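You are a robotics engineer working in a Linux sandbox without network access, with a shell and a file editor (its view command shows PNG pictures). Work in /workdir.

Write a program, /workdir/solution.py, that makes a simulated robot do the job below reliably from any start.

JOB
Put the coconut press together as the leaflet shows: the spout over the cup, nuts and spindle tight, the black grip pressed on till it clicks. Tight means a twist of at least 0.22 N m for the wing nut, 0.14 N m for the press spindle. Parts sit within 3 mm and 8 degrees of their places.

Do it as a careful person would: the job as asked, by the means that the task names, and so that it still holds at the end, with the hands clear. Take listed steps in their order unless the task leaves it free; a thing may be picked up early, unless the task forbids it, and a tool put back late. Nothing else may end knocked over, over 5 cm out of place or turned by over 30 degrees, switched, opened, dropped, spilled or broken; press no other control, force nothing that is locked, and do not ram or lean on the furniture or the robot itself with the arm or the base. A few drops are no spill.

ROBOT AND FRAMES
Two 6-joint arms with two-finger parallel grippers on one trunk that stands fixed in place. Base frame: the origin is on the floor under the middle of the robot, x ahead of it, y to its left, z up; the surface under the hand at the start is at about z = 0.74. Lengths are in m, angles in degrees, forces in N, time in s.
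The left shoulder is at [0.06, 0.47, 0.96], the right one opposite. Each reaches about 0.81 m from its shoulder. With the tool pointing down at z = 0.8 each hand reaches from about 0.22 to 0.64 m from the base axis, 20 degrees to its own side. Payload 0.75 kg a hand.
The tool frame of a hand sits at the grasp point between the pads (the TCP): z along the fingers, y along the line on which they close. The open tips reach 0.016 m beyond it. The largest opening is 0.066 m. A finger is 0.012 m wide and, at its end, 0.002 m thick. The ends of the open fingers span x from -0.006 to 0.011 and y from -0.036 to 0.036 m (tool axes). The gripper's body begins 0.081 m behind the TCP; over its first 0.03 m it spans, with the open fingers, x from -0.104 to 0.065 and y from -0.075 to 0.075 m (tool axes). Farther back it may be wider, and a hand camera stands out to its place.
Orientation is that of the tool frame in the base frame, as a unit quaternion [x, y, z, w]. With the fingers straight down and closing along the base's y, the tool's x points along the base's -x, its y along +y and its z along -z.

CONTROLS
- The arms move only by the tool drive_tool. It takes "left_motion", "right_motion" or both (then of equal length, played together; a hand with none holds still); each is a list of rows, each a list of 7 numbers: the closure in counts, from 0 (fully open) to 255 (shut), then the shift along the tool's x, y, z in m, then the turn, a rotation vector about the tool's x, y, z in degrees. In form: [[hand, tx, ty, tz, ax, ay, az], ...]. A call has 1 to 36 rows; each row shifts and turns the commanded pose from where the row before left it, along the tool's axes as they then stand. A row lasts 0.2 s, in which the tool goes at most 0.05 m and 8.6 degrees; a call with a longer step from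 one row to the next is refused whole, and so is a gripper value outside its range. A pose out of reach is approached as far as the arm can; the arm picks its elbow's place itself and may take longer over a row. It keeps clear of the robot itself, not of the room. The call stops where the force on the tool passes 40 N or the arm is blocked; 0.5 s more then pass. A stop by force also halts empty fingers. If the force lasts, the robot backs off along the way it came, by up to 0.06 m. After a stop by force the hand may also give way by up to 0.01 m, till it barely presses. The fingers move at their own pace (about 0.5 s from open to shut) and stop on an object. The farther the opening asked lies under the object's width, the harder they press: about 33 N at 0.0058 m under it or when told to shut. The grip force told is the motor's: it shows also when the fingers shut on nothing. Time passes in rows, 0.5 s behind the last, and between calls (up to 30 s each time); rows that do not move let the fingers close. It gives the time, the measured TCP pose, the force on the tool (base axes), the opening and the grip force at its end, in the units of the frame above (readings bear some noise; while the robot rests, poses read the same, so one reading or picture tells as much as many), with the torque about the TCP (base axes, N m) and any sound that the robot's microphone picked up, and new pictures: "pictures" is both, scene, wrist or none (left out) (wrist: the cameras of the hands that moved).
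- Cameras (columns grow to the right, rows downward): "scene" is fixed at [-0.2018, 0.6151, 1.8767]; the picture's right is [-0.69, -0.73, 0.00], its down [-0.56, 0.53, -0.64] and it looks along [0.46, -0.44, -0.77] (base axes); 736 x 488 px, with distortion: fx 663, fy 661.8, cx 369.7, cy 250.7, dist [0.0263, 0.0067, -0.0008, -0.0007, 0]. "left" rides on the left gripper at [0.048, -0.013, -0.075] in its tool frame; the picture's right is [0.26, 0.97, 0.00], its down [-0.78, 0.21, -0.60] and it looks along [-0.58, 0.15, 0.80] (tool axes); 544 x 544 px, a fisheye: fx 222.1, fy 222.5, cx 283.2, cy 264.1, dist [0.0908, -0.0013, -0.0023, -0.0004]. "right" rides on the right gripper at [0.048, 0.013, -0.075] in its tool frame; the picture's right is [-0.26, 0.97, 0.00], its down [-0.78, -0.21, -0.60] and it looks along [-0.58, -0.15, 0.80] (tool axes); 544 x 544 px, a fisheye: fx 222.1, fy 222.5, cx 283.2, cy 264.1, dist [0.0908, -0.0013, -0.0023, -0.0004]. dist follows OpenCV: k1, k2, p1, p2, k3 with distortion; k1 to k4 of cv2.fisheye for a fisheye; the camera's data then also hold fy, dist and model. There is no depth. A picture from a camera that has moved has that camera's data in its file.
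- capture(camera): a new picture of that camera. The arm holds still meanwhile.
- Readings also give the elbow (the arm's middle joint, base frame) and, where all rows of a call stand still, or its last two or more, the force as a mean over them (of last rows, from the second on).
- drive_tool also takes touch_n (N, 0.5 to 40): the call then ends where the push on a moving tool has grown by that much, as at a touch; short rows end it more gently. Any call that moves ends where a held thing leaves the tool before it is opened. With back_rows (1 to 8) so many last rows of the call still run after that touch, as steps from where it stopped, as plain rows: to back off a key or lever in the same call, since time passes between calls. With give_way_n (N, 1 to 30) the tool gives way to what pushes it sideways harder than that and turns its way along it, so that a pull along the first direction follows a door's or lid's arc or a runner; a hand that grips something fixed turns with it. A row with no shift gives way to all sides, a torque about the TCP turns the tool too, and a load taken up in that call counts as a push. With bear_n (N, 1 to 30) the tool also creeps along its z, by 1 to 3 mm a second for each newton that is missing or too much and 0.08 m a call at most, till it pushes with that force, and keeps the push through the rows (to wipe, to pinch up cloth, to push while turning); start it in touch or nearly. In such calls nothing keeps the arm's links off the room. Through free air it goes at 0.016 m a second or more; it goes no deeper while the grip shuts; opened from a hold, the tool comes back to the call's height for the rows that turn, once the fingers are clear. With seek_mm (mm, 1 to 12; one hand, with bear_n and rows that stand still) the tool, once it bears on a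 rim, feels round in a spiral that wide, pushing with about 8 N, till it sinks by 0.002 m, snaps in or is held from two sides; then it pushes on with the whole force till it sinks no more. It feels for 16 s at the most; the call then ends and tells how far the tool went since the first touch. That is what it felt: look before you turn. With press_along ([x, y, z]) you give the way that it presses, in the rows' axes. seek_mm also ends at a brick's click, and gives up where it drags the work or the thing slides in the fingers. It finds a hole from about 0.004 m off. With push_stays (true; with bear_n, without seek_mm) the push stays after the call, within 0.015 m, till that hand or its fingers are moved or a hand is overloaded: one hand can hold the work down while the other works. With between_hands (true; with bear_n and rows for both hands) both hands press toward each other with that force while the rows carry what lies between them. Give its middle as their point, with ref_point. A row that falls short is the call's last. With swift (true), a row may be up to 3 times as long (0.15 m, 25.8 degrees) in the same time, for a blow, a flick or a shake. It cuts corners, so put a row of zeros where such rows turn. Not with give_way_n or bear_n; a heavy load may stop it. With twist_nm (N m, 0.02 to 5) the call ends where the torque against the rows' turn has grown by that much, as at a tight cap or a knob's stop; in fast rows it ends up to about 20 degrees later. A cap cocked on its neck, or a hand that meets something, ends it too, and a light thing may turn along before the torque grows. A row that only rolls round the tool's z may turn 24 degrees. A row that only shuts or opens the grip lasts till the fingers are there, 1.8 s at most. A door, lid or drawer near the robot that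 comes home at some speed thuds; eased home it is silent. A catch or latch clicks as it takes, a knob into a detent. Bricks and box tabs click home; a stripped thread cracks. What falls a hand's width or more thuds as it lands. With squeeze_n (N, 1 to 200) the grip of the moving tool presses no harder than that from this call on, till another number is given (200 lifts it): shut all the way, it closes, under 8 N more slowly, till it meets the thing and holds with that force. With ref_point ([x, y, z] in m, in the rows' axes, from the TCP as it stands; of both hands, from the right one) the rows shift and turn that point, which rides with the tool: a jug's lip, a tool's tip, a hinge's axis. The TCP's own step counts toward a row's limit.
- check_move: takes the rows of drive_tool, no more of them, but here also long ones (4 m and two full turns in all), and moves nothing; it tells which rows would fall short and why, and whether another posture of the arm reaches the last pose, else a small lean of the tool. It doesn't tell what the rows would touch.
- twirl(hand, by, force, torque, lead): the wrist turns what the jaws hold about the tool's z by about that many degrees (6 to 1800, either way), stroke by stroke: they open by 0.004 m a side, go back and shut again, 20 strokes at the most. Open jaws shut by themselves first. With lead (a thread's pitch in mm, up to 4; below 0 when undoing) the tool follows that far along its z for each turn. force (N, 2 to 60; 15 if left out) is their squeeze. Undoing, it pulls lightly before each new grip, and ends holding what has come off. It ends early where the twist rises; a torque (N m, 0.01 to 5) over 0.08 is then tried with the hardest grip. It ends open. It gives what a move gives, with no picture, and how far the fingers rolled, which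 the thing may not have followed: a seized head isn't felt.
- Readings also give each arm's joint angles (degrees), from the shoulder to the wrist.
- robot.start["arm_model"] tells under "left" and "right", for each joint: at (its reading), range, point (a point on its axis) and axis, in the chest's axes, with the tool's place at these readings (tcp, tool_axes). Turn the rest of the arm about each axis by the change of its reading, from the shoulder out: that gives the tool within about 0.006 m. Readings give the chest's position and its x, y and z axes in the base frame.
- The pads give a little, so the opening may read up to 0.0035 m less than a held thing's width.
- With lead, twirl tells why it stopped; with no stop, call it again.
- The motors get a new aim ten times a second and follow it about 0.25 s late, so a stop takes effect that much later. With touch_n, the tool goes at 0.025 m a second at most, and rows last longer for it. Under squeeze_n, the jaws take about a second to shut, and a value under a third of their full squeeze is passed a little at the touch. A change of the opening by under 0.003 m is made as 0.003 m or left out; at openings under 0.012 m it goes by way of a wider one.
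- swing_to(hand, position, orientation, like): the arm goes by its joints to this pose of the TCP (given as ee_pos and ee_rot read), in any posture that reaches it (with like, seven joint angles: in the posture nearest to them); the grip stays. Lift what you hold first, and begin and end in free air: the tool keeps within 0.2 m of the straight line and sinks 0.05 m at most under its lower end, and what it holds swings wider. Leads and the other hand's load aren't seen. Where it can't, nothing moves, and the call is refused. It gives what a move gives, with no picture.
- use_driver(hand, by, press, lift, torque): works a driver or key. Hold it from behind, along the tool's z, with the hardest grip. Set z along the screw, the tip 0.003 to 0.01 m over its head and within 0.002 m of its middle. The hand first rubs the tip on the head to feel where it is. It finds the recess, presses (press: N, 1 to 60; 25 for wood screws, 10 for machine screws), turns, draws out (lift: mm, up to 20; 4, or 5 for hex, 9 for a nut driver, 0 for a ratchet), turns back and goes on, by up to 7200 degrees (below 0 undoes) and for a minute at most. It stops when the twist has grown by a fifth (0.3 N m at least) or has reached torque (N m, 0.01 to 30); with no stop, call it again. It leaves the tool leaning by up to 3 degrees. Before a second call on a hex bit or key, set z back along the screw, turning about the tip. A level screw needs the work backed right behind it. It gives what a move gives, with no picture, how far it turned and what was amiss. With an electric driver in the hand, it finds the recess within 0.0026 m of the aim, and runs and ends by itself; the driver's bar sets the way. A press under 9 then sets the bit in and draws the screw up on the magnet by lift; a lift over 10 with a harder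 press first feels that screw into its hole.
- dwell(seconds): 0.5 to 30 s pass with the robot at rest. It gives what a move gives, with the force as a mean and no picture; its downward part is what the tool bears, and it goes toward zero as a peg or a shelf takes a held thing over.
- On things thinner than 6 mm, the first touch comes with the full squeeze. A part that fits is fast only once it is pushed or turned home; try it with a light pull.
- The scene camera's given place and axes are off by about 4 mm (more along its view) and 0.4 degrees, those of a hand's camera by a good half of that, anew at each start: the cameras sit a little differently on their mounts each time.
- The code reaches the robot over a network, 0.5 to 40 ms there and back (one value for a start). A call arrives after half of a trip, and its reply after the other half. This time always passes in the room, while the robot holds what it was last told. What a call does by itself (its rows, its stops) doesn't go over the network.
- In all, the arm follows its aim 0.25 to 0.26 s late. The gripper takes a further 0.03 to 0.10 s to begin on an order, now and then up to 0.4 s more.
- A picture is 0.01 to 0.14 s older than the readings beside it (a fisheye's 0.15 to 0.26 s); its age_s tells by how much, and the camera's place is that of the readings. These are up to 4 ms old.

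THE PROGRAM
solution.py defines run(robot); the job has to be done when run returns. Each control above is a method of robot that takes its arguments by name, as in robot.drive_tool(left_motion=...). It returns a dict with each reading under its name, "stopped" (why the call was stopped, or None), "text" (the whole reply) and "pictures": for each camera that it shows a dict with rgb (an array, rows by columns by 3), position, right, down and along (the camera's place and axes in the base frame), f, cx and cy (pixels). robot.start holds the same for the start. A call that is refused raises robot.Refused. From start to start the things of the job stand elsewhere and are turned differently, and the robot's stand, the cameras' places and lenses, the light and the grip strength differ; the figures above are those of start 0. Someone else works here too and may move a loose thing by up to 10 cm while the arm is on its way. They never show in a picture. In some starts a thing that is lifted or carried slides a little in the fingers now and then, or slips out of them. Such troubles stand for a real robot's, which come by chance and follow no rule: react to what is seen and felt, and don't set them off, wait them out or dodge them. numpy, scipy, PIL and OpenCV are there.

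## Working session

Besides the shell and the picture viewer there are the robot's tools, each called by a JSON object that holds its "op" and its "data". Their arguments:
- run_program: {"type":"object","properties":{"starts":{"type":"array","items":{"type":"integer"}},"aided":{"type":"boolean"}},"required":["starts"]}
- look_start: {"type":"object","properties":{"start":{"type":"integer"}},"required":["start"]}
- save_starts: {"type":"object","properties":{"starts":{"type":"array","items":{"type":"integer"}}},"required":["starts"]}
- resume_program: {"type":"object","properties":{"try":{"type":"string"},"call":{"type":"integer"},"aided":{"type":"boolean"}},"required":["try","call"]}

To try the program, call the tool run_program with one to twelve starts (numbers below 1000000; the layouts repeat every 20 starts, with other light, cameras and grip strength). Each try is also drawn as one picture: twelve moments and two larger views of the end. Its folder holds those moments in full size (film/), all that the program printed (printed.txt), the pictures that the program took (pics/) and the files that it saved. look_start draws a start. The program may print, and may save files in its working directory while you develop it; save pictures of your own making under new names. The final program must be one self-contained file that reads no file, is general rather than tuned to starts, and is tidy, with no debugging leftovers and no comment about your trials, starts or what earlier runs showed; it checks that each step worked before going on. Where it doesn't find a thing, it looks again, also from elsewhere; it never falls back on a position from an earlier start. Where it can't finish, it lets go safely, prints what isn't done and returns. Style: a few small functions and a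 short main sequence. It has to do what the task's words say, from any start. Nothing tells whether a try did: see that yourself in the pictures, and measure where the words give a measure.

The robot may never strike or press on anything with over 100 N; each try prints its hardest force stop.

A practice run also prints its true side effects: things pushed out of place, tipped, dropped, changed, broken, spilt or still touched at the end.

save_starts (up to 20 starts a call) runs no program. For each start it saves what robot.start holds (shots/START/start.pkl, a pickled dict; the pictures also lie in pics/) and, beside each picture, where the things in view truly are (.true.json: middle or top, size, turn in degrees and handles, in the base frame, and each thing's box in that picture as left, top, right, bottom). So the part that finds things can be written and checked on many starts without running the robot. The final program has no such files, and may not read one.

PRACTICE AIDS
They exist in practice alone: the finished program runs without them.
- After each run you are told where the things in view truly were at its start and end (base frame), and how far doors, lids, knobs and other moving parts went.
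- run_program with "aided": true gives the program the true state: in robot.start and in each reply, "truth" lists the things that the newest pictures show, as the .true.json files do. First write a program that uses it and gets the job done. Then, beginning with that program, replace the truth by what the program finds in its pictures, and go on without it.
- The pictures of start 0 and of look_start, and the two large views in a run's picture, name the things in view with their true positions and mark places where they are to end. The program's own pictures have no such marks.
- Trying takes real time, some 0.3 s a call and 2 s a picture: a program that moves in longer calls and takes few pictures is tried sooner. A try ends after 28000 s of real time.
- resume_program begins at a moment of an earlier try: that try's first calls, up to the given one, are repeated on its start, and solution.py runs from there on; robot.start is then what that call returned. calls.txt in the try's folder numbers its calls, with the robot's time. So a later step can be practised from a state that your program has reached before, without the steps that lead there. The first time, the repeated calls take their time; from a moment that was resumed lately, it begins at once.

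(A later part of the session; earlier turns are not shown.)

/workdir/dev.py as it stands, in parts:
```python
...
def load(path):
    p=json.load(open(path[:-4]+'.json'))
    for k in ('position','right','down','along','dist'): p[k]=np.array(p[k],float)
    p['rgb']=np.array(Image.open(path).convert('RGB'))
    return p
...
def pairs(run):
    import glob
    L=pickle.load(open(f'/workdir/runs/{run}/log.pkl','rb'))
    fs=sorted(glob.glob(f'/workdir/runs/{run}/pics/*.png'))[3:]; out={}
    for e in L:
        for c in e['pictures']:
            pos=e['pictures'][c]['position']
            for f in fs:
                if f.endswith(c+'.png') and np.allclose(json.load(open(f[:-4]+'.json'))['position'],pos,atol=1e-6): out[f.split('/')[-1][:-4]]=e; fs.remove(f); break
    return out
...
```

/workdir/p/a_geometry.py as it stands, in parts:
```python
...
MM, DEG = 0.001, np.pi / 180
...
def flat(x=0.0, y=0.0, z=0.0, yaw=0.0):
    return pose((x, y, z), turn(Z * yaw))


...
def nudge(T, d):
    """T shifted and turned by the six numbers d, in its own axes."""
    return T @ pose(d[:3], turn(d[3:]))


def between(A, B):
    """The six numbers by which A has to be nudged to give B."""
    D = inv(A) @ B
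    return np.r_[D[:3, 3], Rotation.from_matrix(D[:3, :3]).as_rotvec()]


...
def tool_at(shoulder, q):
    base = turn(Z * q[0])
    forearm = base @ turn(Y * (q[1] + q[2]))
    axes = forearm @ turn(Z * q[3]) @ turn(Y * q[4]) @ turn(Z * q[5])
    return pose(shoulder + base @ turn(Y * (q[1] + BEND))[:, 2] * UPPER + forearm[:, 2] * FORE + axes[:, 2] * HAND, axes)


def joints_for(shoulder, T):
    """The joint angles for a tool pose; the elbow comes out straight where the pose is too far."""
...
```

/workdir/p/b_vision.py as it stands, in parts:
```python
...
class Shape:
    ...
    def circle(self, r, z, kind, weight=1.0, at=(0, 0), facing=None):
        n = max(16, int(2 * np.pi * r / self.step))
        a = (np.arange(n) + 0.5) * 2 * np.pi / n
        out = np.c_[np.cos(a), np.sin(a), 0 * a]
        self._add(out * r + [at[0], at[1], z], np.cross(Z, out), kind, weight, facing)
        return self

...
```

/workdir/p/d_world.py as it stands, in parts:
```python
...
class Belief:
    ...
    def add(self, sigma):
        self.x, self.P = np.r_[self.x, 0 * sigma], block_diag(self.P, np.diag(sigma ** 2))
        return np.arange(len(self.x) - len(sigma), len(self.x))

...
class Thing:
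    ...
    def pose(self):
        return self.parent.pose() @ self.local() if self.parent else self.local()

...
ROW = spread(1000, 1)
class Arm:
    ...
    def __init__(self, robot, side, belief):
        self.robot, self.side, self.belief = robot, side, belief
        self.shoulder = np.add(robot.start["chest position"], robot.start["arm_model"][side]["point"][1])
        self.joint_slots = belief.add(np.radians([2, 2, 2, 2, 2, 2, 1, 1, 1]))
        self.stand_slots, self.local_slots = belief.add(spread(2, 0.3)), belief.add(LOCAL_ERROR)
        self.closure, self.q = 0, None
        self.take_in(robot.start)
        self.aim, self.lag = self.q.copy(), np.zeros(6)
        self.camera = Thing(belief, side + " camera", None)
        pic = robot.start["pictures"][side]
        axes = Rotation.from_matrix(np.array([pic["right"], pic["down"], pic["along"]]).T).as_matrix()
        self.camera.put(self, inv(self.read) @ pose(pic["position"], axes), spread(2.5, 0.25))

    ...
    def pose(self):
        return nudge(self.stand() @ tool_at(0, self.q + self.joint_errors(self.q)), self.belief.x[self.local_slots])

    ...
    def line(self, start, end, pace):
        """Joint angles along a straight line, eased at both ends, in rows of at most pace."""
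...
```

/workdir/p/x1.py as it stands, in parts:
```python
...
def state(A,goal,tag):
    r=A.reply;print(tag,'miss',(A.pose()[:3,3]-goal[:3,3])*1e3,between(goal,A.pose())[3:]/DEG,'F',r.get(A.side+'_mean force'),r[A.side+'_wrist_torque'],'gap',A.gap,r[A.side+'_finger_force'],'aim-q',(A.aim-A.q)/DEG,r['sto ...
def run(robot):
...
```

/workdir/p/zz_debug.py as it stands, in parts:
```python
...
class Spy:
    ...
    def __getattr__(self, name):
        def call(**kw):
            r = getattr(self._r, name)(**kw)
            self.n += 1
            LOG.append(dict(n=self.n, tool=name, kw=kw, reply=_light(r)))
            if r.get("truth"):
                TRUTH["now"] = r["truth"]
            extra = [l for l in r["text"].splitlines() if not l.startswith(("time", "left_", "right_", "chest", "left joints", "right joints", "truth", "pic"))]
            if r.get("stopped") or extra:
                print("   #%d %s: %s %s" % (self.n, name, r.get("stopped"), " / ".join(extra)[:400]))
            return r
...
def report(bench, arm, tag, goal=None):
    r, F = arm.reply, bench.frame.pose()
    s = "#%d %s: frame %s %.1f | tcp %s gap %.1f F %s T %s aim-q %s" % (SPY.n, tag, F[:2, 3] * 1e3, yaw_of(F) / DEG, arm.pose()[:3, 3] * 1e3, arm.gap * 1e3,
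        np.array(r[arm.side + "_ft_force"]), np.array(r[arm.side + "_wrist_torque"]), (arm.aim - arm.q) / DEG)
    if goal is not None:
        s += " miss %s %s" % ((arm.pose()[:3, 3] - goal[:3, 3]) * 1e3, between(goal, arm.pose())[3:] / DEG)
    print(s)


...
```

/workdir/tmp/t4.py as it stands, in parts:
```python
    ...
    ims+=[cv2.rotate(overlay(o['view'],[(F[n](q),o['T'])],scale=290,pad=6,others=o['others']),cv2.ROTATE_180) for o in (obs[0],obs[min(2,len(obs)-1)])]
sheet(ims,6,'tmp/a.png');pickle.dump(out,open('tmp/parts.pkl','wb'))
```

```bash
cd /workdir && sed -i 's/"truth", "pic"))\]/"truth", "pic", "stops so far", "stopped in"))]/' p/zz_debug.py && for s in 9 2 8; do echo == $s; grep -v "None stops so far" runs/007_start$s/printed.txt | grep -v "sees frame True" | sed 's/np.float64//g' | cut -c1-250 | head -42; done
```

```text
== 9
#6 found: frame [530.27  23.29] -104.1 | tcp [ 405.08  -95.61 1053.51] gap 65.9 F [-1.5 -1.6 -2. ] T [-0.07  0.02  0.02] aim-q [-0.13  0.36 -0.46 -0.21 -0.44 -0.3 ]
goal [ 0.32 -0.02] 180.0 ((-0.12677543407404218), (0.17404026776121576), (0.2599004963265122))
drag [(1025.3197027634494), (10.955629336389789)] left 2 40.00000000000001
#25 holds pedestal: frame [528.25  21.87] -102.2 | tcp [552.06  17.1  791.34] gap 59.7 F [-4.8  3.9  4.3] T [-0.35  0.21 -0.26] aim-q [ 0.14 -0.19  0.44  0.72 -0.39 -0.28]
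#27 dragged: frame [528.25  21.87] -102.2 | tcp [393.57  42.25 792.88] gap 59.7 F [14.2 -4.  -4.9] T [ 0.23 -0.02  0.24] aim-q [-4.41 -1.4   0.66 -0.03 -0.38  0.13] miss [34.93 24.14  1.62] [ 2.89  0.5  -3.19]
   #28 drive_tool: None left hand out of reach, approached as far as the arm can: row 11 (row 11: the arm would meet the robot's body; short by 0.004 m and 0.0 degrees)
#28 dragged: frame [528.25  21.87] -102.2 | tcp [386.27  38.79 793.1 ] gap 59.7 F [13.1  5.  -2.6] T [-0.21 -0.09 -0.08] aim-q [-7.86  0.26 -0.14 -0.5  -1.35  0.65] miss [27.63 20.68  1.84] [ 2.63  0.36 -2.8 ]
#29 relaxed: frame [528.25  21.87] -102.2 | tcp [386.4   39.03 793.24] gap 59.7 F [-2.6 -7.8 -2. ] T [ 0.55 -0.04  0.48] aim-q [ 0.08  0.   -0.1  -0.35  0.19  0.75] miss [27.76 20.92  1.98] [ 2.19  0.68 -2.84]
     #31 sees frame False 0.44/0.46 moved [0. 0. 0.] own [0. 0. 0. 0. 0. 0.]
#31 opened: frame [363.04  42.84] -100.5 | tcp [389.74  41.57 793.91] gap 65.9 F [-0.3 -5.4 -3.1] T [ 0.03  0.01 -0.01] aim-q [-0.31  0.04 -0.04 -0.34 -0.01  0.49]
#34 after drag: frame [361.52  48.95] -104.0 | tcp [339.64  50.3  983.8 ] gap 65.9 F [ 0.5 -1.2 -2.5] T [-0.05 -0.05 -0.03] aim-q [-2.03  0.17 -1.07 -0.75 -0.03  0.87]
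drag [(3.311479341716221), (2.527616660213403)] left 9 8.537736462515939e-07
#50 holds pedestal: frame [360.05  49.51] -104.6 | tcp [391.55  44.05 797.44] gap 59.7 F [-4.6  7.   4.1] T [-0.41 -0.34  0.  ] aim-q [-2.08  1.59 -0.81  0.11 -0.05  0.01]
#52 dragged: frame [360.05  49.51] -104.6 | tcp [347.52 -30.99 791.67] gap 57.5 F [-6.2 23.5  7. ] T [-0.28  0.29  0.07] aim-q [-5.18  1.47 -1.87 -0.85 -1.08  0.2 ] miss [24.89 22.65 -5.88] [-1.74  1.49 -3.29]
#53 dragged: frame [360.05  49.51] -104.6 | tcp [325.29 -54.88 792.89] gap 57.5 F [ 0.5 15.8 -2.1] T [-0.1   0.33 -0.08] aim-q [-5.12  0.7  -1.01 -1.57 -0.79 -0.04] miss [ 2.66 -1.24 -4.66] [-0.53 -0.54  0.44]
#54 relaxed: frame [360.05  49.51] -104.6 | tcp [325.41 -54.78 793.  ] gap 57.5 F [-2.   4.7  3.5] T [-0.06  0.52 -0.01] aim-q [-2.1   1.83 -1.27  0.11  0.33 -0.03] miss [ 2.78 -1.14 -4.55] [-0.46 -0.69  0.47]
     #56 sees frame False 0.06/0.60 moved [0. 0. 0.] own [0. 0. 0. 0. 0. 0.]
#56 opened: frame [323.86 -22.95] 179.5 | tcp [326.21 -54.18 792.09] gap 65.9 F [-0.7  1.7  1.4] T [0.06 0.12 0.04] aim-q [-2.19  1.81 -1.42  0.11  0.49  0.24]
     #59 sees frame False 0.16/1.00 moved [0. 0. 0.] own [0. 0. 0. 0. 0. 0.]
#62 after drag: frame [322.32 -32.48] -155.3 | tcp [ 302.07   21.17 1064.18] gap 65.9 F [ 1.7 -3.7  1.1] T [0.02 0.05 0.  ] aim-q [-1.59  0.11 -0.39 -0.42 -0.33  0.76]
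drag [(1.0316812218620899), (1.0316812218620899)] right 5 0.0
#76 holds pedestal: frame [324.73 -29.2 ] -154.9 | tcp [337.44 -50.8  796.79] gap 59.7 F [-0.8 -0.8  5. ] T [0.25 0.45 0.05] aim-q [-0.14  0.03  0.98 -0.39 -0.67  0.33]
#78 dragged: frame [324.73 -29.2 ] -154.9 | tcp [333.6  -46.9  795.38] gap 29.7 F [ 8.5 10.2 -1.8] T [ 0.   -2.11  0.68] aim-q [-0.03 -1.73  1.16  1.85  0.88  3.71] miss [11.3  -0.19 -1.34] [ 1.37 -2.   -4.6 ]
#79 dragged: frame [324.73 -29.2 ] -154.9 | tcp [329.28 -50.79 797.83] gap 29.2 F [10.5  9.9 -2.4] T [-0.08 -2.35  0.81] aim-q [ 0.63 -1.43  0.84  2.62  1.29  4.57] miss [ 6.97 -4.09  1.1 ] [ 0.5  -0.58 -0.59]
#80 relaxed: frame [324.73 -29.2 ] -154.9 | tcp [331.49 -48.6  796.48] gap 21.1 F [0.7 4.8 4.5] T [ 0.11 -2.17 -0.12] aim-q [-0.47  0.01  0.7   0.84  0.71 -0.09] miss [ 9.19 -1.89 -0.25] [ 1.12 -1.93 -1.15]
     #82 sees frame False 0.07/0.62 moved [0. 0. 0.] own [0. 0. 0. 0. 0. 0.]
#82 opened: frame [330.87 -23.39] -178.8 | tcp [316.28 -36.58 796.1 ] gap 65.1 F [-5.9  2.2 -3.2] T [ 0.76 -1.47  0.01] aim-q [-2.56 -0.13  0.88  0.54  1.17 -0.18]
   #83 drive_tool: stopped in row 6 (right hand): the force on the tool passed its limit at 46 N (the readings are from after the stop); the commanded pose is now the measured one stops so far: 1, the hardest at 46 N / stopped in row 6 (right hand): 
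Traceback (most recent call last):
  File "solution.py", line 1215, in run
    _plain_run(SPY)
    ~~~~~~~~~~^^^^^
  File "solution.py", line 1103, in run
    draw_frame_near(bench)
    ~~~~~~~~~~~~~~~^^^^^^^
  File "solution.py", line 1085, in draw_frame_near
    drag_frame(bench, arm, hold, path)
    ~~~~~~~~~~^^^^^^^^^^^^^^^^^^^^^^^^
  File "solution.py", line 1064, in drag_frame
    arm.move(T, 0.02)
    ~~~~~~~~^^^^^^^^^
  File "solution.py", line 709, in move
== 2
#6 found: frame [492.9  -83.99] -21.3 | tcp [ 401.86 -102.2  1052.48] gap 66.0 F [-1.7 -2.1 -0.2] T [-0.07  0.04  0.  ] aim-q [-0.15  0.24 -0.43  0.61 -0.18 -0.42]
goal [ 0.35 -0.02] 150.0 ((-0.22499999999999962), (0.13605539200554823), (0.26059109379043266))
drag [(8.295989054682826), (8.295989054682826)] right 15 10.000000000000012
#20 holds pedestal: frame [494.54 -82.49] -21.9 | tcp [508.97 -51.42 802.59] gap 59.6 F [-3.8 -2.   3.1] T [ 0.22  0.17 -0.06] aim-q [-0.44 -0.46  1.21 -0.02 -0.97 -0.54]
   #21 drive_tool: stopped in row 26 (right hand): the arm was blocked; the commanded pose is now the measured one stops so far: 1 / stopped in row 26 (right hand): the arm was blocked; the commanded pose is now the measured one
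#21 dragged: frame [494.54 -82.49] -21.9 | tcp [460.35 -49.74 803.11] gap 59.8 F [-2.8 -1.4  0.3] T [-0.36  0.   -0.13] aim-q [0. 0. 0. 0. 0. 0.] miss [129.    -0.99   0.51] [ 35.78   0.77 173.63]
   #25 drive_tool: stopped in row 7 (right hand): the arm was blocked; the commanded pose is now the measured one stops so far: 2 / stopped in row 7 (right hand): the arm was blocked; the commanded pose is now the measured one
#25 dragged: frame [494.54 -82.49] -21.9 | tcp [423.17 -80.51 805.95] gap 59.8 F [-3.  -4.3 -1. ] T [ 1.18 -0.79  0.43] aim-q [0. 0. 0. 0. 0. 0.] miss [ 91.83 -31.76   3.34] [ 7.34  9.3  81.56]
#26 relaxed: frame [494.54 -82.49] -21.9 | tcp [422.39 -81.19 803.03] gap 59.6 F [-3.4 -2.6 -2.2] T [ 0.86 -0.95  0.1 ] aim-q [-0.5  -0.41  0.52  0.11 -0.2  -2.37] miss [ 91.04 -32.44   0.43] [ 7.63  9.38 83.25]
     #28 sees frame False 0.05/0.59 moved [0. 0. 0.] own [0. 0. 0. 0. 0. 0.]
#28 opened: frame [ 456.64 -108.41] 66.6 | tcp [425.63 -84.76 802.52] gap 66.0 F [ 0.9  0.4 -0.3] T [-0.02 -0.04  0.04] aim-q [ 0.07 -0.31  0.21 -0.03  0.11 -2.89]
     #31 sees frame False 0.15/1.00 moved [0. 0. 0.] own [0. 0. 0. 0. 0. 0.]
#34 after drag: frame [ 440.51 -115.4 ] 42.1 | tcp [ 444.69 -134.19 1055.94] gap 66.0 F [4.1 2.4 0.7] T [-0.02  0.07  0.  ] aim-q [-0.02 -0.17 -0.98  0.58  0.56 -2.57]
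drag [(1.0811018470344704), (1.077256682427252)] right 11 0.0
#44 holds pedestal: frame [ 438.96 -114.13] 42.0 | tcp [417.25 -88.73 793.29] gap 59.8 F [-0.1 -1.2  6.2] T [0.1  0.64 0.02] aim-q [-0.38  0.13  0.92 -0.26 -0.42 -2.68]
   #45 drive_tool: stopped in row 21 (right hand): the arm was blocked; the commanded pose is now the measured one stops so far: 3 / stopped in row 21 (right hand): the arm was blocked; the commanded pose is now the measured one
#45 dragged: frame [ 438.96 -114.13] 42.0 | tcp [418.36 -63.15 791.06] gap 59.3 F [2.5 4.1 2.6] T [-0.17 -0.02 -0.09] aim-q [0. 0. 0. 0. 0. 0.] miss [ 85.82 -14.67  -2.4 ] [ -3.27   2.62 115.69]
   #47 drive_tool: stopped in row 30 (right hand): the arm was blocked; the commanded pose is now the measured one stops so far: 4 / stopped in row 30 (right hand): the arm was blocked; the commanded pose is now the measured one
#47 dragged: frame [ 438.96 -114.13] 42.0 | tcp [405.04 -83.17 790.95] gap 58.4 F [-4.6 -6.4  0.7] T [ 1.53 -0.85  0.14] aim-q [0. 0. 0. 0. 0. 0.] miss [ 72.5  -34.69  -2.52] [-1.53  1.75 67.83]
#48 relaxed: frame [ 438.96 -114.13] 42.0 | tcp [405.23 -83.26 790.73] gap 58.4 F [0.5 2.4 9.5] T [-0.36  0.53 -0.27] aim-q [-0.34  0.17  0.79 -0.28 -0.22 -2.65] miss [ 72.69 -34.78  -2.74] [-1.41  1.76 67.83]
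     #50 sees frame False 0.03/0.60 moved [0. 0. 0.] own [0. 0. 0. 0. 0. 0.]
#50 opened: frame [439.53 -90.11] 82.2 | tcp [405.03 -83.36 790.53] gap 66.0 F [0.1 1.9 2.4] T [-0.17  0.06 -0.26] aim-q [-0.35  0.19  0.71 -0.28 -0.16 -2.66]
     #53 sees frame False 0.11/1.00 moved [0. 0. 0.] own [0. 0. 0. 0. 0. 0.]
#56 after drag: frame [427.33 -97.03] 52.4 | tcp [ 420.47 -111.1  1051.  ] gap 66.0 F [3.5 3.3 0.9] T [-0.02  0.07  0.  ] aim-q [-0.22 -0.66 -0.22  0.2   0.22 -1.06]
drag [(1.032451527035042), (1.032451527035042)] right 10 0.0
#66 holds pedestal: frame [ 420.24 -100.39] 52.1 | tcp [399.07 -85.48 795.74] gap 59.8 F [3.2 2.7 5.1] T [-0.02  0.8   0.1 ] aim-q [-0.07  0.51  0.44 -0.1   0.21 -1.05]
   #68 drive_tool: stopped in row 32 (right hand): the arm was blocked; the commanded pose is now the measured one stops so far: 5 / stopped in row 32 (right hand): the arm was blocked; the commanded pose is now the measured one
#68 dragged: frame [ 420.24 -100.39] 52.1 | tcp [355.74 -42.91 793.01] gap 59.1 F [-3.1 -4.7 -0.3] T [ 0.77 -0.63  0.12] aim-q [0. 0. 0. 0. 0. 0.] miss [17.68  0.08 -2.9 ] [ 0.76 -0.74 41.98]
   #69 drive_tool: stopped in row 20 (right hand): the arm was blocked; the commanded pose is now the measured one stops so far: 6 / stopped in row 20 (right hand): the arm was blocked; the commanded pose is now the measured one
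#69 dragged: frame [ 420.24 -100.39] 52.1 | tcp [352.63 -46.02 793.17] gap 59.1 F [-3.4 -3.   0.7] T [ 0.67 -0.43  0.03] aim-q [0. 0. 0. 0. 0. 0.] miss [14.56 -3.02 -2.74] [ 0.76 -0.77 39.36]
#70 relaxed: frame [ 420.24 -100.39] 52.1 | tcp [352.62 -46.11 793.17] gap 59.1 F [-0.8  0.5  4.9] T [ 0.29 -0.03 -0.12] aim-q [-0.07  0.53  0.41 -0.1   0.23 -1.04] miss [14.56 -3.12 -2.74] [ 0.76 -0.77 39.36]
     #72 sees frame False 0.13/0.57 moved [0. 0. 0.] own [0. 0. 0. 0. 0. 0.]
#72 opened: frame [376.78 -36.83] 110.6 | tcp [352.53 -46.22 793.28] gap 66.0 F [-0.5 -0.3 -0.7] T [ 0.06 -0.03 -0.02] aim-q [-0.08  0.49  0.49 -0.06  0.06 -1.08]
     #75 sees frame False 0.14/0.97 moved [0. 0. 0.] own [0. 0. 0. 0. 0. 0.]
#78 after drag: frame [376.17 -44.32] 87.0 | tcp [ 358.35  -60.27 1053.22] gap 66.0 F [1.3 2.8 0.6] T [-0.02  0.02  0.02] aim-q [ 0.01 -0.32 -0.76  0.01  0.55 -0.65]
drag [(1.0316814421877263), (1.0316814421877263)] right 8 0.0
#87 holds pedestal: frame [371.09 -49.23] 86.8 | tcp [344.96 -50.38 793.84] gap 59.8 F [1.9 1.5 3.9] T [ 0.12 -0.1  -0.02] aim-q [ 0.19  0.59  0.42 -0.05  0.32 -0.62]
   #89 drive_tool: stopped in row 12 (right hand): the arm was blocked; the commanded pose is now the measured one stops so far: 7 / stopped in row 12 (right hand): the arm was blocked; the commanded pose is now the measured one
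#89 dragged: frame [371.09 -49.23] 86.8 | tcp [353.44 -50.73 791.41] gap 59.8 F [-2.7 -4.4 -0.3] T [ 0.96 -0.3   0.06] aim-q [0. 0. 0. 0. 0. 0.] miss [14.26 -6.93 -2.48] [ 1.42  0.65 20.82]
   #90 drive_tool: stopped in row 17 (right hand): the arm was blocked; the commanded pose is now the measured one stops so far: 8 / stopped in row 17 (right hand): the arm was blocked; the commanded pose is now the measured one
#90 dragged: frame [371.09 -49.23] 86.8 | tcp [350.04 -53.83 791.11] gap 59.8 F [-3.6 -5.8 -1.3] T [ 1.19 -0.74  0.05] aim-q [0. 0. 0. 0. 0. 0.] miss [ 10.86 -10.04  -2.78] [ 0.85  0.23 17.8 ]
#91 relaxed: frame [371.09 -49.23] 86.8 | tcp [350.04 -53.83 791.11] gap 59.8 F [-0.3 -0.9  4.5] T [ 0.98 -0.56 -0.04] aim-q [ 0.19  0.59  0.42 -0.05  0.32 -0.62] miss [ 10.86 -10.04  -2.78] [ 0.85  0.23 17.8 ]
== 8
#8 found: frame [ 483.47 -115.75] -17.7 | tcp [ 411.09  -97.64 1052.59] gap 66.0 F [-2.3 -2.3 -0.6] T [-0.07  0.   -0.02] aim-q [-0.03  0.31 -0.71  0.78  0.02 -0.59]
goal [ 0.33 -0.06] 180.0 ((-0.2558978355731576), (0.05337941766278531), (0.27259109379043267))
drag [(2.5260947257854), (2.3539023510008765)] right 14 8.537736462515939e-07
#21 holds pedestal: frame [ 478.72 -108.92] -16.1 | tcp [483.39 -78.19 797.85] gap 59.7 F [-12.2  -9.9   5.5] T [ 0.49 -0.52 -0.08] aim-q [-0.21  0.06  0.29  0.39 -1.2  -0.22]
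   #23 drive_tool: stopped in row 14 (right hand): the arm was blocked; the commanded pose is now the measured one stops so far: 1 / stopped in row 14 (right hand): the arm was blocked; the commanded pose is now the measured one
#23 dragged: frame [ 478.72 -108.92] -16.1 | tcp [375.85 -85.13 796.42] gap 58.7 F [-1.3 -1.2 -3.3] T [ 0.65 -0.72 -0.04] aim-q [0. 0. 0. 0. 0. 0.] miss [41.8  1.6 -1.4] [   1.08    0.13 -143.29]
#28 dragged: frame [ 478.72 -108.92] -16.1 | tcp [322.38 -71.37 796.81] gap 58.7 F [  2.5  11.7 -10.1] T [-0.35 -1.88  1.16] aim-q [-2.47 -1.13  0.8   1.45  0.79  8.16] miss [-11.67  15.36  -1.01] [ -1.22  -0.98 -11.28]
#29 relaxed: frame [ 478.72 -108.92] -16.1 | tcp [322.76 -70.97 796.22] gap 58.7 F [-1.3 -1.8  2.5] T [-0.77 -0.16 -0.04] aim-q [-0.21  0.05  0.18  0.42 -0.81  0.45] miss [-11.29  15.76  -1.6 ] [ -1.47  -1.02 -11.98]
     #31 sees frame False 0.10/0.58 moved [0. 0. 0.] own [0. 0. 0. 0. 0. 0.]
#31 opened: frame [314.1  -40.93] -168.0 | tcp [322.05 -69.87 796.21] gap 65.0 F [-3.8 -4.3  5.1] T [ 0.48 -0.42 -0.07] aim-q [-0.26  0.12  0.03  0.16 -0.45 -0.03]
     #34 sees frame False 0.32/0.93 moved [0. 0. 0.] own [0. 0. 0. 0. 0. 0.]
#37 after drag: frame [312.09 -46.59] -149.5 | tcp [ 329.56  -45.38 1047.16] gap 66.0 F [2.  3.2 0.4] T [-0.03 -0.02 -0.02] aim-q [ 0.01 -0.78 -0.55  0.25  0.4   0.57]
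drag [(1.031681606080648), (1.031681606080648)] right 6 0.0
#46 holds pedestal: frame [311.23 -44.37] -149.5 | tcp [324.24 -67.66 792.68] gap 59.7 F [-2.7 -2.   7.7] T [-0.22 -0.03  0.02] aim-q [-0.45  0.3   0.25  0.35 -0.49  0.37]
#48 dragged: frame [311.23 -44.37] -149.5 | tcp [ 339.42 -104.8   791.19] gap 59.4 F [ -9.4 -23.1  15.2] T [-0.66 -0.82  0.42] aim-q [ 2.07  0.98 -1.29  1.47 -1.72  3.2 ] miss [ 10.06 -22.26  -1.52] [ 1.54  2.25 -0.83]
#49 dragged: frame [311.23 -44.37] -149.5 | tcp [340.38 -86.86 789.83] gap 59.4 F [  0.3 -15.3   9.2] T [-1.68  0.22  0.05] aim-q [ 3.19  0.18 -0.43  2.26 -1.83  0.36] miss [11.02 -4.31 -2.87] [ 0.62 -0.17  3.5 ]
#50 relaxed: frame [311.23 -44.37] -149.5 | tcp [340.58 -87.06 789.44] gap 59.4 F [-3.8 -3.7  4.5] T [ 0.09 -0.4   0.02] aim-q [-0.41  0.26  0.23  0.35 -0.43  0.41] miss [11.22 -4.52 -3.27] [ 0.62 -0.17  3.5 ]
     #52 sees frame False 0.11/0.48 moved [0. 0. 0.] own [0. 0. 0. 0. 0. 0.]
#52 opened: frame [343.31 -60.92] 176.5 | tcp [340.88 -86.97 789.44] gap 66.0 F [-2.4 -1.5  0.8] T [-0.06 -0.07  0.02] aim-q [-0.39  0.22  0.31  0.35 -0.47  0.43]
#55 after drag: frame [342.87 -60.79] -167.8 | tcp [346.3  -91.52 980.28] gap 66.0 F [ 0.9  1.4 -0.8] T [ 0.07 -0.04  0.02] aim-q [ 0.22 -1.09 -0.38  0.08  0.14  0.66]
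drag [(1.0316811039533493), (1.0316811039533493)] right 2 0.0
#65 holds pedestal: frame [343.05 -58.34] -167.7 | tcp [348.84 -83.33 794.43] gap 59.7 F [-0.5  1.2  6.1] T [ 0.26  0.39 -0.12] aim-q [-0.26  0.34  0.72 -0.06 -0.55  0.06]
#66 dragged: frame [343.05 -58.34] -167.7 | tcp [345.31 -87.36 794.94] gap 59.1 F [ 8.8  4.3 -7. ] T [ 0.07 -0.09  0.5 ] aim-q [ 1.51 -0.97  1.01  0.89  0.17  4.34] miss [15.   -5.83  0.36] [ 0.39 -1.03 -2.81]
#67 dragged: frame [343.05 -58.34] -167.7 | tcp [337.51 -87.7  795.15] gap 59.1 F [ 9.9  2.1 -6.3] T [ 0.16 -0.23  0.43] aim-q [ 2.48 -0.65  0.51  1.39  0.58  3.5 ] miss [ 7.2  -6.17  0.56] [ 0.31 -0.35  1.54]
#68 relaxed: frame [343.05 -58.34] -167.7 | tcp [337.7  -87.71 794.65] gap 59.1 F [-0.5 -0.3  9.9] T [0.35 0.56 0.  ] aim-q [-0.2   0.4   0.5  -0.2  -0.16  0.21] miss [ 7.38 -6.18  0.06] [ 0.14 -0.53  1.53]
#70 opened: frame [338.04 -60.32] -171.4 | tcp [338.71 -89.09 794.51] gap 66.0 F [-0.7 -0.2 -0.3] T [ 0.08 -0.04  0.05] aim-q [-0.18  0.33  0.66 -0.25 -0.5   0.26]
#73 after drag: frame [338.75 -61.03] -171.4 | tcp [342.35 -86.44 980.44] gap 66.0 F [ 0.   0.  -0.6] T [ 0.03 -0.02  0.01] aim-q [ 0.03 -1.35  0.1   0.42 -0.34  0.37]
drag [(1.0316815014581047), (1.0316815014581047)] right 2 0.0
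#83 holds pedestal: frame [338.72 -59.75] -171.6 | tcp [343.08 -85.38 795.18] gap 59.7 F [-1.8 -1.3  4.6] T [ 0.28  0.11 -0.08] aim-q [-0.21  0.42  0.57  0.09 -0.34  0.01]
#84 dragged: frame [338.72 -59.75] -171.6 | tcp [341.49 -86.25 795.74] gap 59.7 F [ 5.6  3.5 -2.6] T [0.12 0.03 0.88] aim-q [ 0.85 -1.05  0.73  1.08  0.2   6.47] miss [10.97 -4.37  0.46] [ 0.85 -0.9  -5.85]
#85 dragged: frame [338.72 -59.75] -171.6 | tcp [336.52 -88.31 795.63] gap 59.1 F [ 5.9  0.9 -7.3] T [ 0.04 -0.19  0.56] aim-q [ 1.75 -0.87  0.43  1.5   0.24  4.09] miss [ 6.   -6.44  0.35] [0.4  0.1  3.04]
#86 relaxed: frame [338.72 -59.75] -171.6 | tcp [336.51 -88.41 795.33] gap 59.1 F [-0.4  1.7  1.7] T [ 0.26  0.3  -0.05] aim-q [-0.2   0.49  0.36  0.06 -0.04 -0.1 ] miss [ 5.99 -6.54  0.05] [ 0.33 -0.04  3.18]
#88 opened: frame [337.27 -61.06] -173.4 | tcp [337.84 -90.17 795.14] gap 66.0 F [-0.5  0.1 -0.2] T [ 0.05 -0.01 -0.01] aim-q [-0.09  0.48  0.35  0.17 -0.1   0.44]
#91 after drag: frame [337.64 -61.57] -173.5 | tcp [340.89 -87.03 981.11] gap 66.0 F [ 1.4  1.3 -1.2] T [ 0.06 -0.03 -0.01] aim-q [-0.12 -1.   -0.25  0.34  0.08  0.36]
CHECKPOINT drawn 93 t=210
calls 93 cpu 14
```

View /workdir/runs/007_start9/film.png

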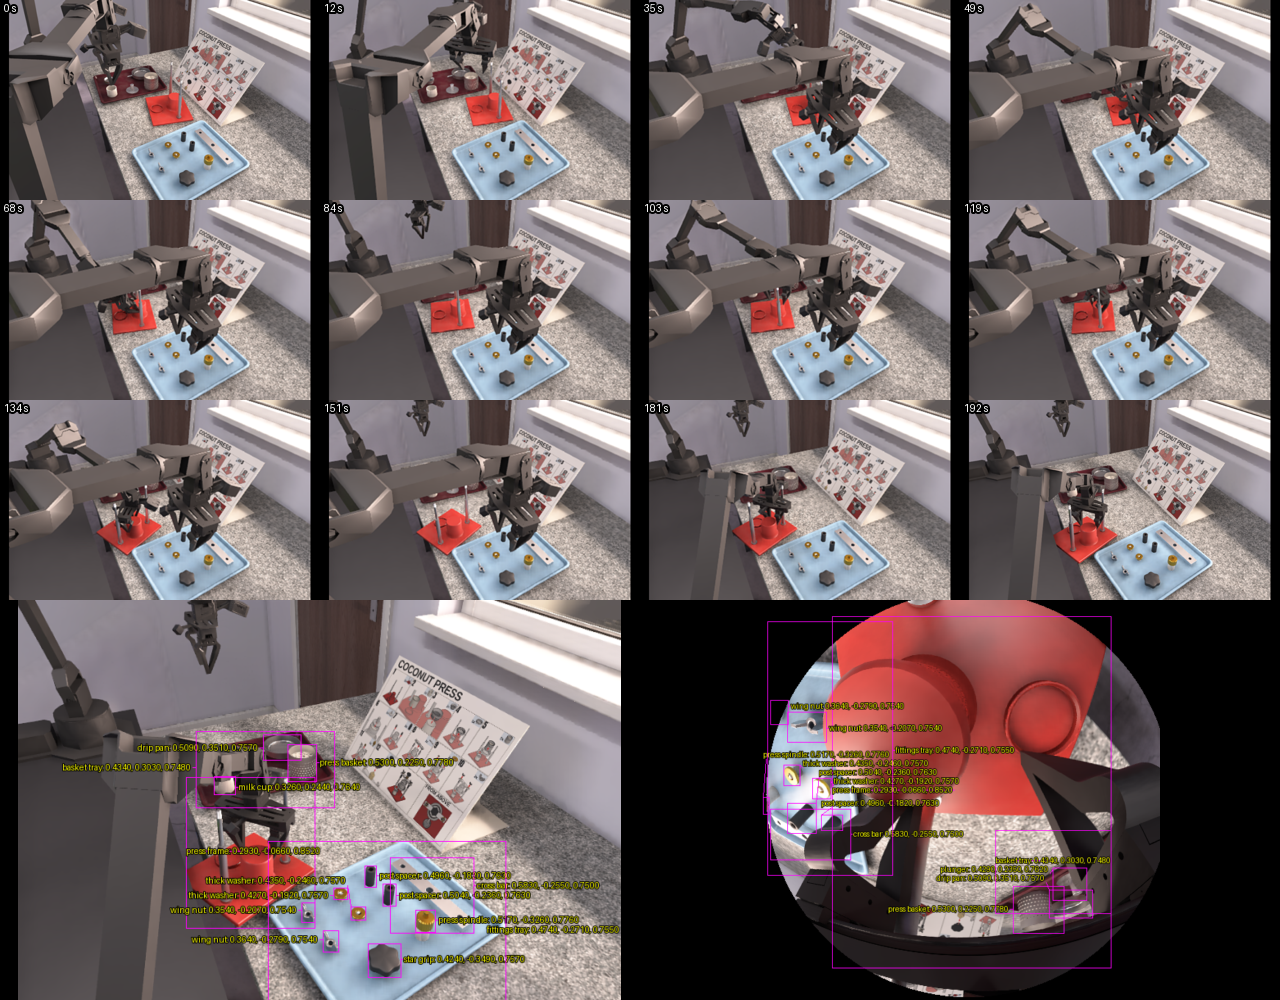

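```bash
cd /workdir && cat > tmp/k1.py <<'E'
from dev import *
from d_world import *
import glob
np.set_printoptions(suppress=True,precision=3,linewidth=200)
D=[]
for run in sorted(glob.glob('runs/007_*')):
    start,L=pickle.load(open(run+'/log.pkl','rb'))
    for side in('left','right'):
        sh=np.add(start['chest position'],start['arm_model'][side]['point'][1])
        rd=lambda r:pose(r[side+'_ee_pos'],Rotation.from_quat(r[side+'_ee_rot']).as_matrix())
        cmd=rd(start)
        for e in L:
            r=e['reply'];rows=e['kw'].get(side+'_motion')
            if not rows: continue
            for row in rows: cmd=nudge(cmd,np.array(row[1:])*ROW)
            if r['stopped'] or 'out of reach' in r['text']: cmd=rd(r); continue
            q,a=joints_for(sh,rd(r)),joints_for(sh,cmd)
            T=tool_at(sh,q);J=np.array([np.r_[T[:3,:3]@b[:3],T[:3,:3]@b[3:]] for b in [between(T,tool_at(sh,q+d))/1e-6 for d in 1e-6*np.eye(6)]])
            w=np.r_[r.get(side+'_mean force',r[side+'_ft_force']),r[side+'_wrist_torque']]
            D.append((side=='left',*(a-q),*(-J@w),*q))
D=np.array(D);print(len(D))
for j in range(6):
    x,y=D[:,1+j],D[:,7+j]
    k,c=np.polyfit(x,y,1);print(j,'K %.1f Nm/rad  %.2f Nm/deg  bias %.2f rms %.2f'%(k,k*DEG,c,np.std(y-k*x-c)),'x sd',np.std(x)/DEG)
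import matplotlib;matplotlib.use('Agg');import matplotlib.pyplot as plt
f,ax=plt.subplots(2,3,figsize=(13,7))
for j in range(6): ax.flat[j].scatter(D[:,1+j]/DEG,D[:,7+j],s=6,c=D[:,0]);ax.flat[j].grid()
f.savefig('tmp/a.png')
E
python3 - < tmp/k1.py
```

```text
462
0 K 17.8 Nm/rad  0.31 Nm/deg  bias -0.18 rms 0.98 x sd 1.7098676534783606
1 K 32.0 Nm/rad  0.56 Nm/deg  bias 0.24 rms 0.93 x sd 0.7747029046038691
2 K 55.7 Nm/rad  0.97 Nm/deg  bias 0.06 rms 1.12 x sd 0.6519100902846852
3 K 29.1 Nm/rad  0.51 Nm/deg  bias -0.09 rms 0.31 x sd 0.5168211409790331
4 K 50.7 Nm/rad  0.88 Nm/deg  bias 0.10 rms 0.87 x sd 0.5338264848599208
5 K 7.2 Nm/rad  0.13 Nm/deg  bias 0.03 rms 0.10 x sd 1.8310979625675647Traceback (most recent call last):
  File "<stdin>", line 25, in <module>
ModuleNotFoundError: No module named 'matplotlib'
```

```bash
cd /workdir && cat >> dev.py <<'E'
def scatter(x,y,title='',size=(420,320),c=None,line=False):
    x,y=np.asarray(x,float),np.asarray(y,float);w,h=size;im=np.full((h,w,3),255,np.uint8)
    lo=np.array([x.min(),y.min()]);hi=np.array([x.max(),y.max()]);pad=(hi-lo)*.05+1e-9;lo-=pad;hi+=pad
    f=lambda a,b:(int((a-lo[0])/(hi[0]-lo[0])*w),int(h-(b-lo[1])/(hi[1]-lo[1])*h))
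    for k in(0,1):
        s=10**np.floor(np.log10((hi[k]-lo[k])/2));s*=1 if (hi[k]-lo[k])/s<10 else 2
        for v in np.arange(np.ceil(lo[k]/s)*s,hi[k],s):
            a,b=(f(v,lo[1]),f(v,hi[1])) if k==0 else (f(lo[0],v),f(hi[0],v))
            cv2.line(im,a,b,(215,215,215),1);cv2.putText(im,'%g'%round(v,6),(a[0]+1,a[1]-3),0,.35,(90,90,90),1)
    for i in range(len(x)):
        cv2.circle(im,f(x[i],y[i]),2,[(0,0,220),(220,0,0),(0,150,0),(200,120,0)][int(c[i])%4 if c is not None else 0],-1)
        if line and i: cv2.line(im,f(x[i-1],y[i-1]),f(x[i],y[i]),(0,0,220),1)
    cv2.putText(im,title,(40,14),0,.45,(0,0,0),1);cv2.rectangle(im,(0,0),(w-1,h-1),(0,0,0));return im
E
sed -i '/^import matplotlib/,$d' tmp/k1.py && echo "sheet([scatter(D[:,1+j]/DEG,D[:,7+j],'j%d'%j,c=D[:,0]) for j in range(6)],3,'tmp/a.png')" >> tmp/k1.py && python3 - < tmp/k1.py >/dev/null
```

```text
(no output)
```

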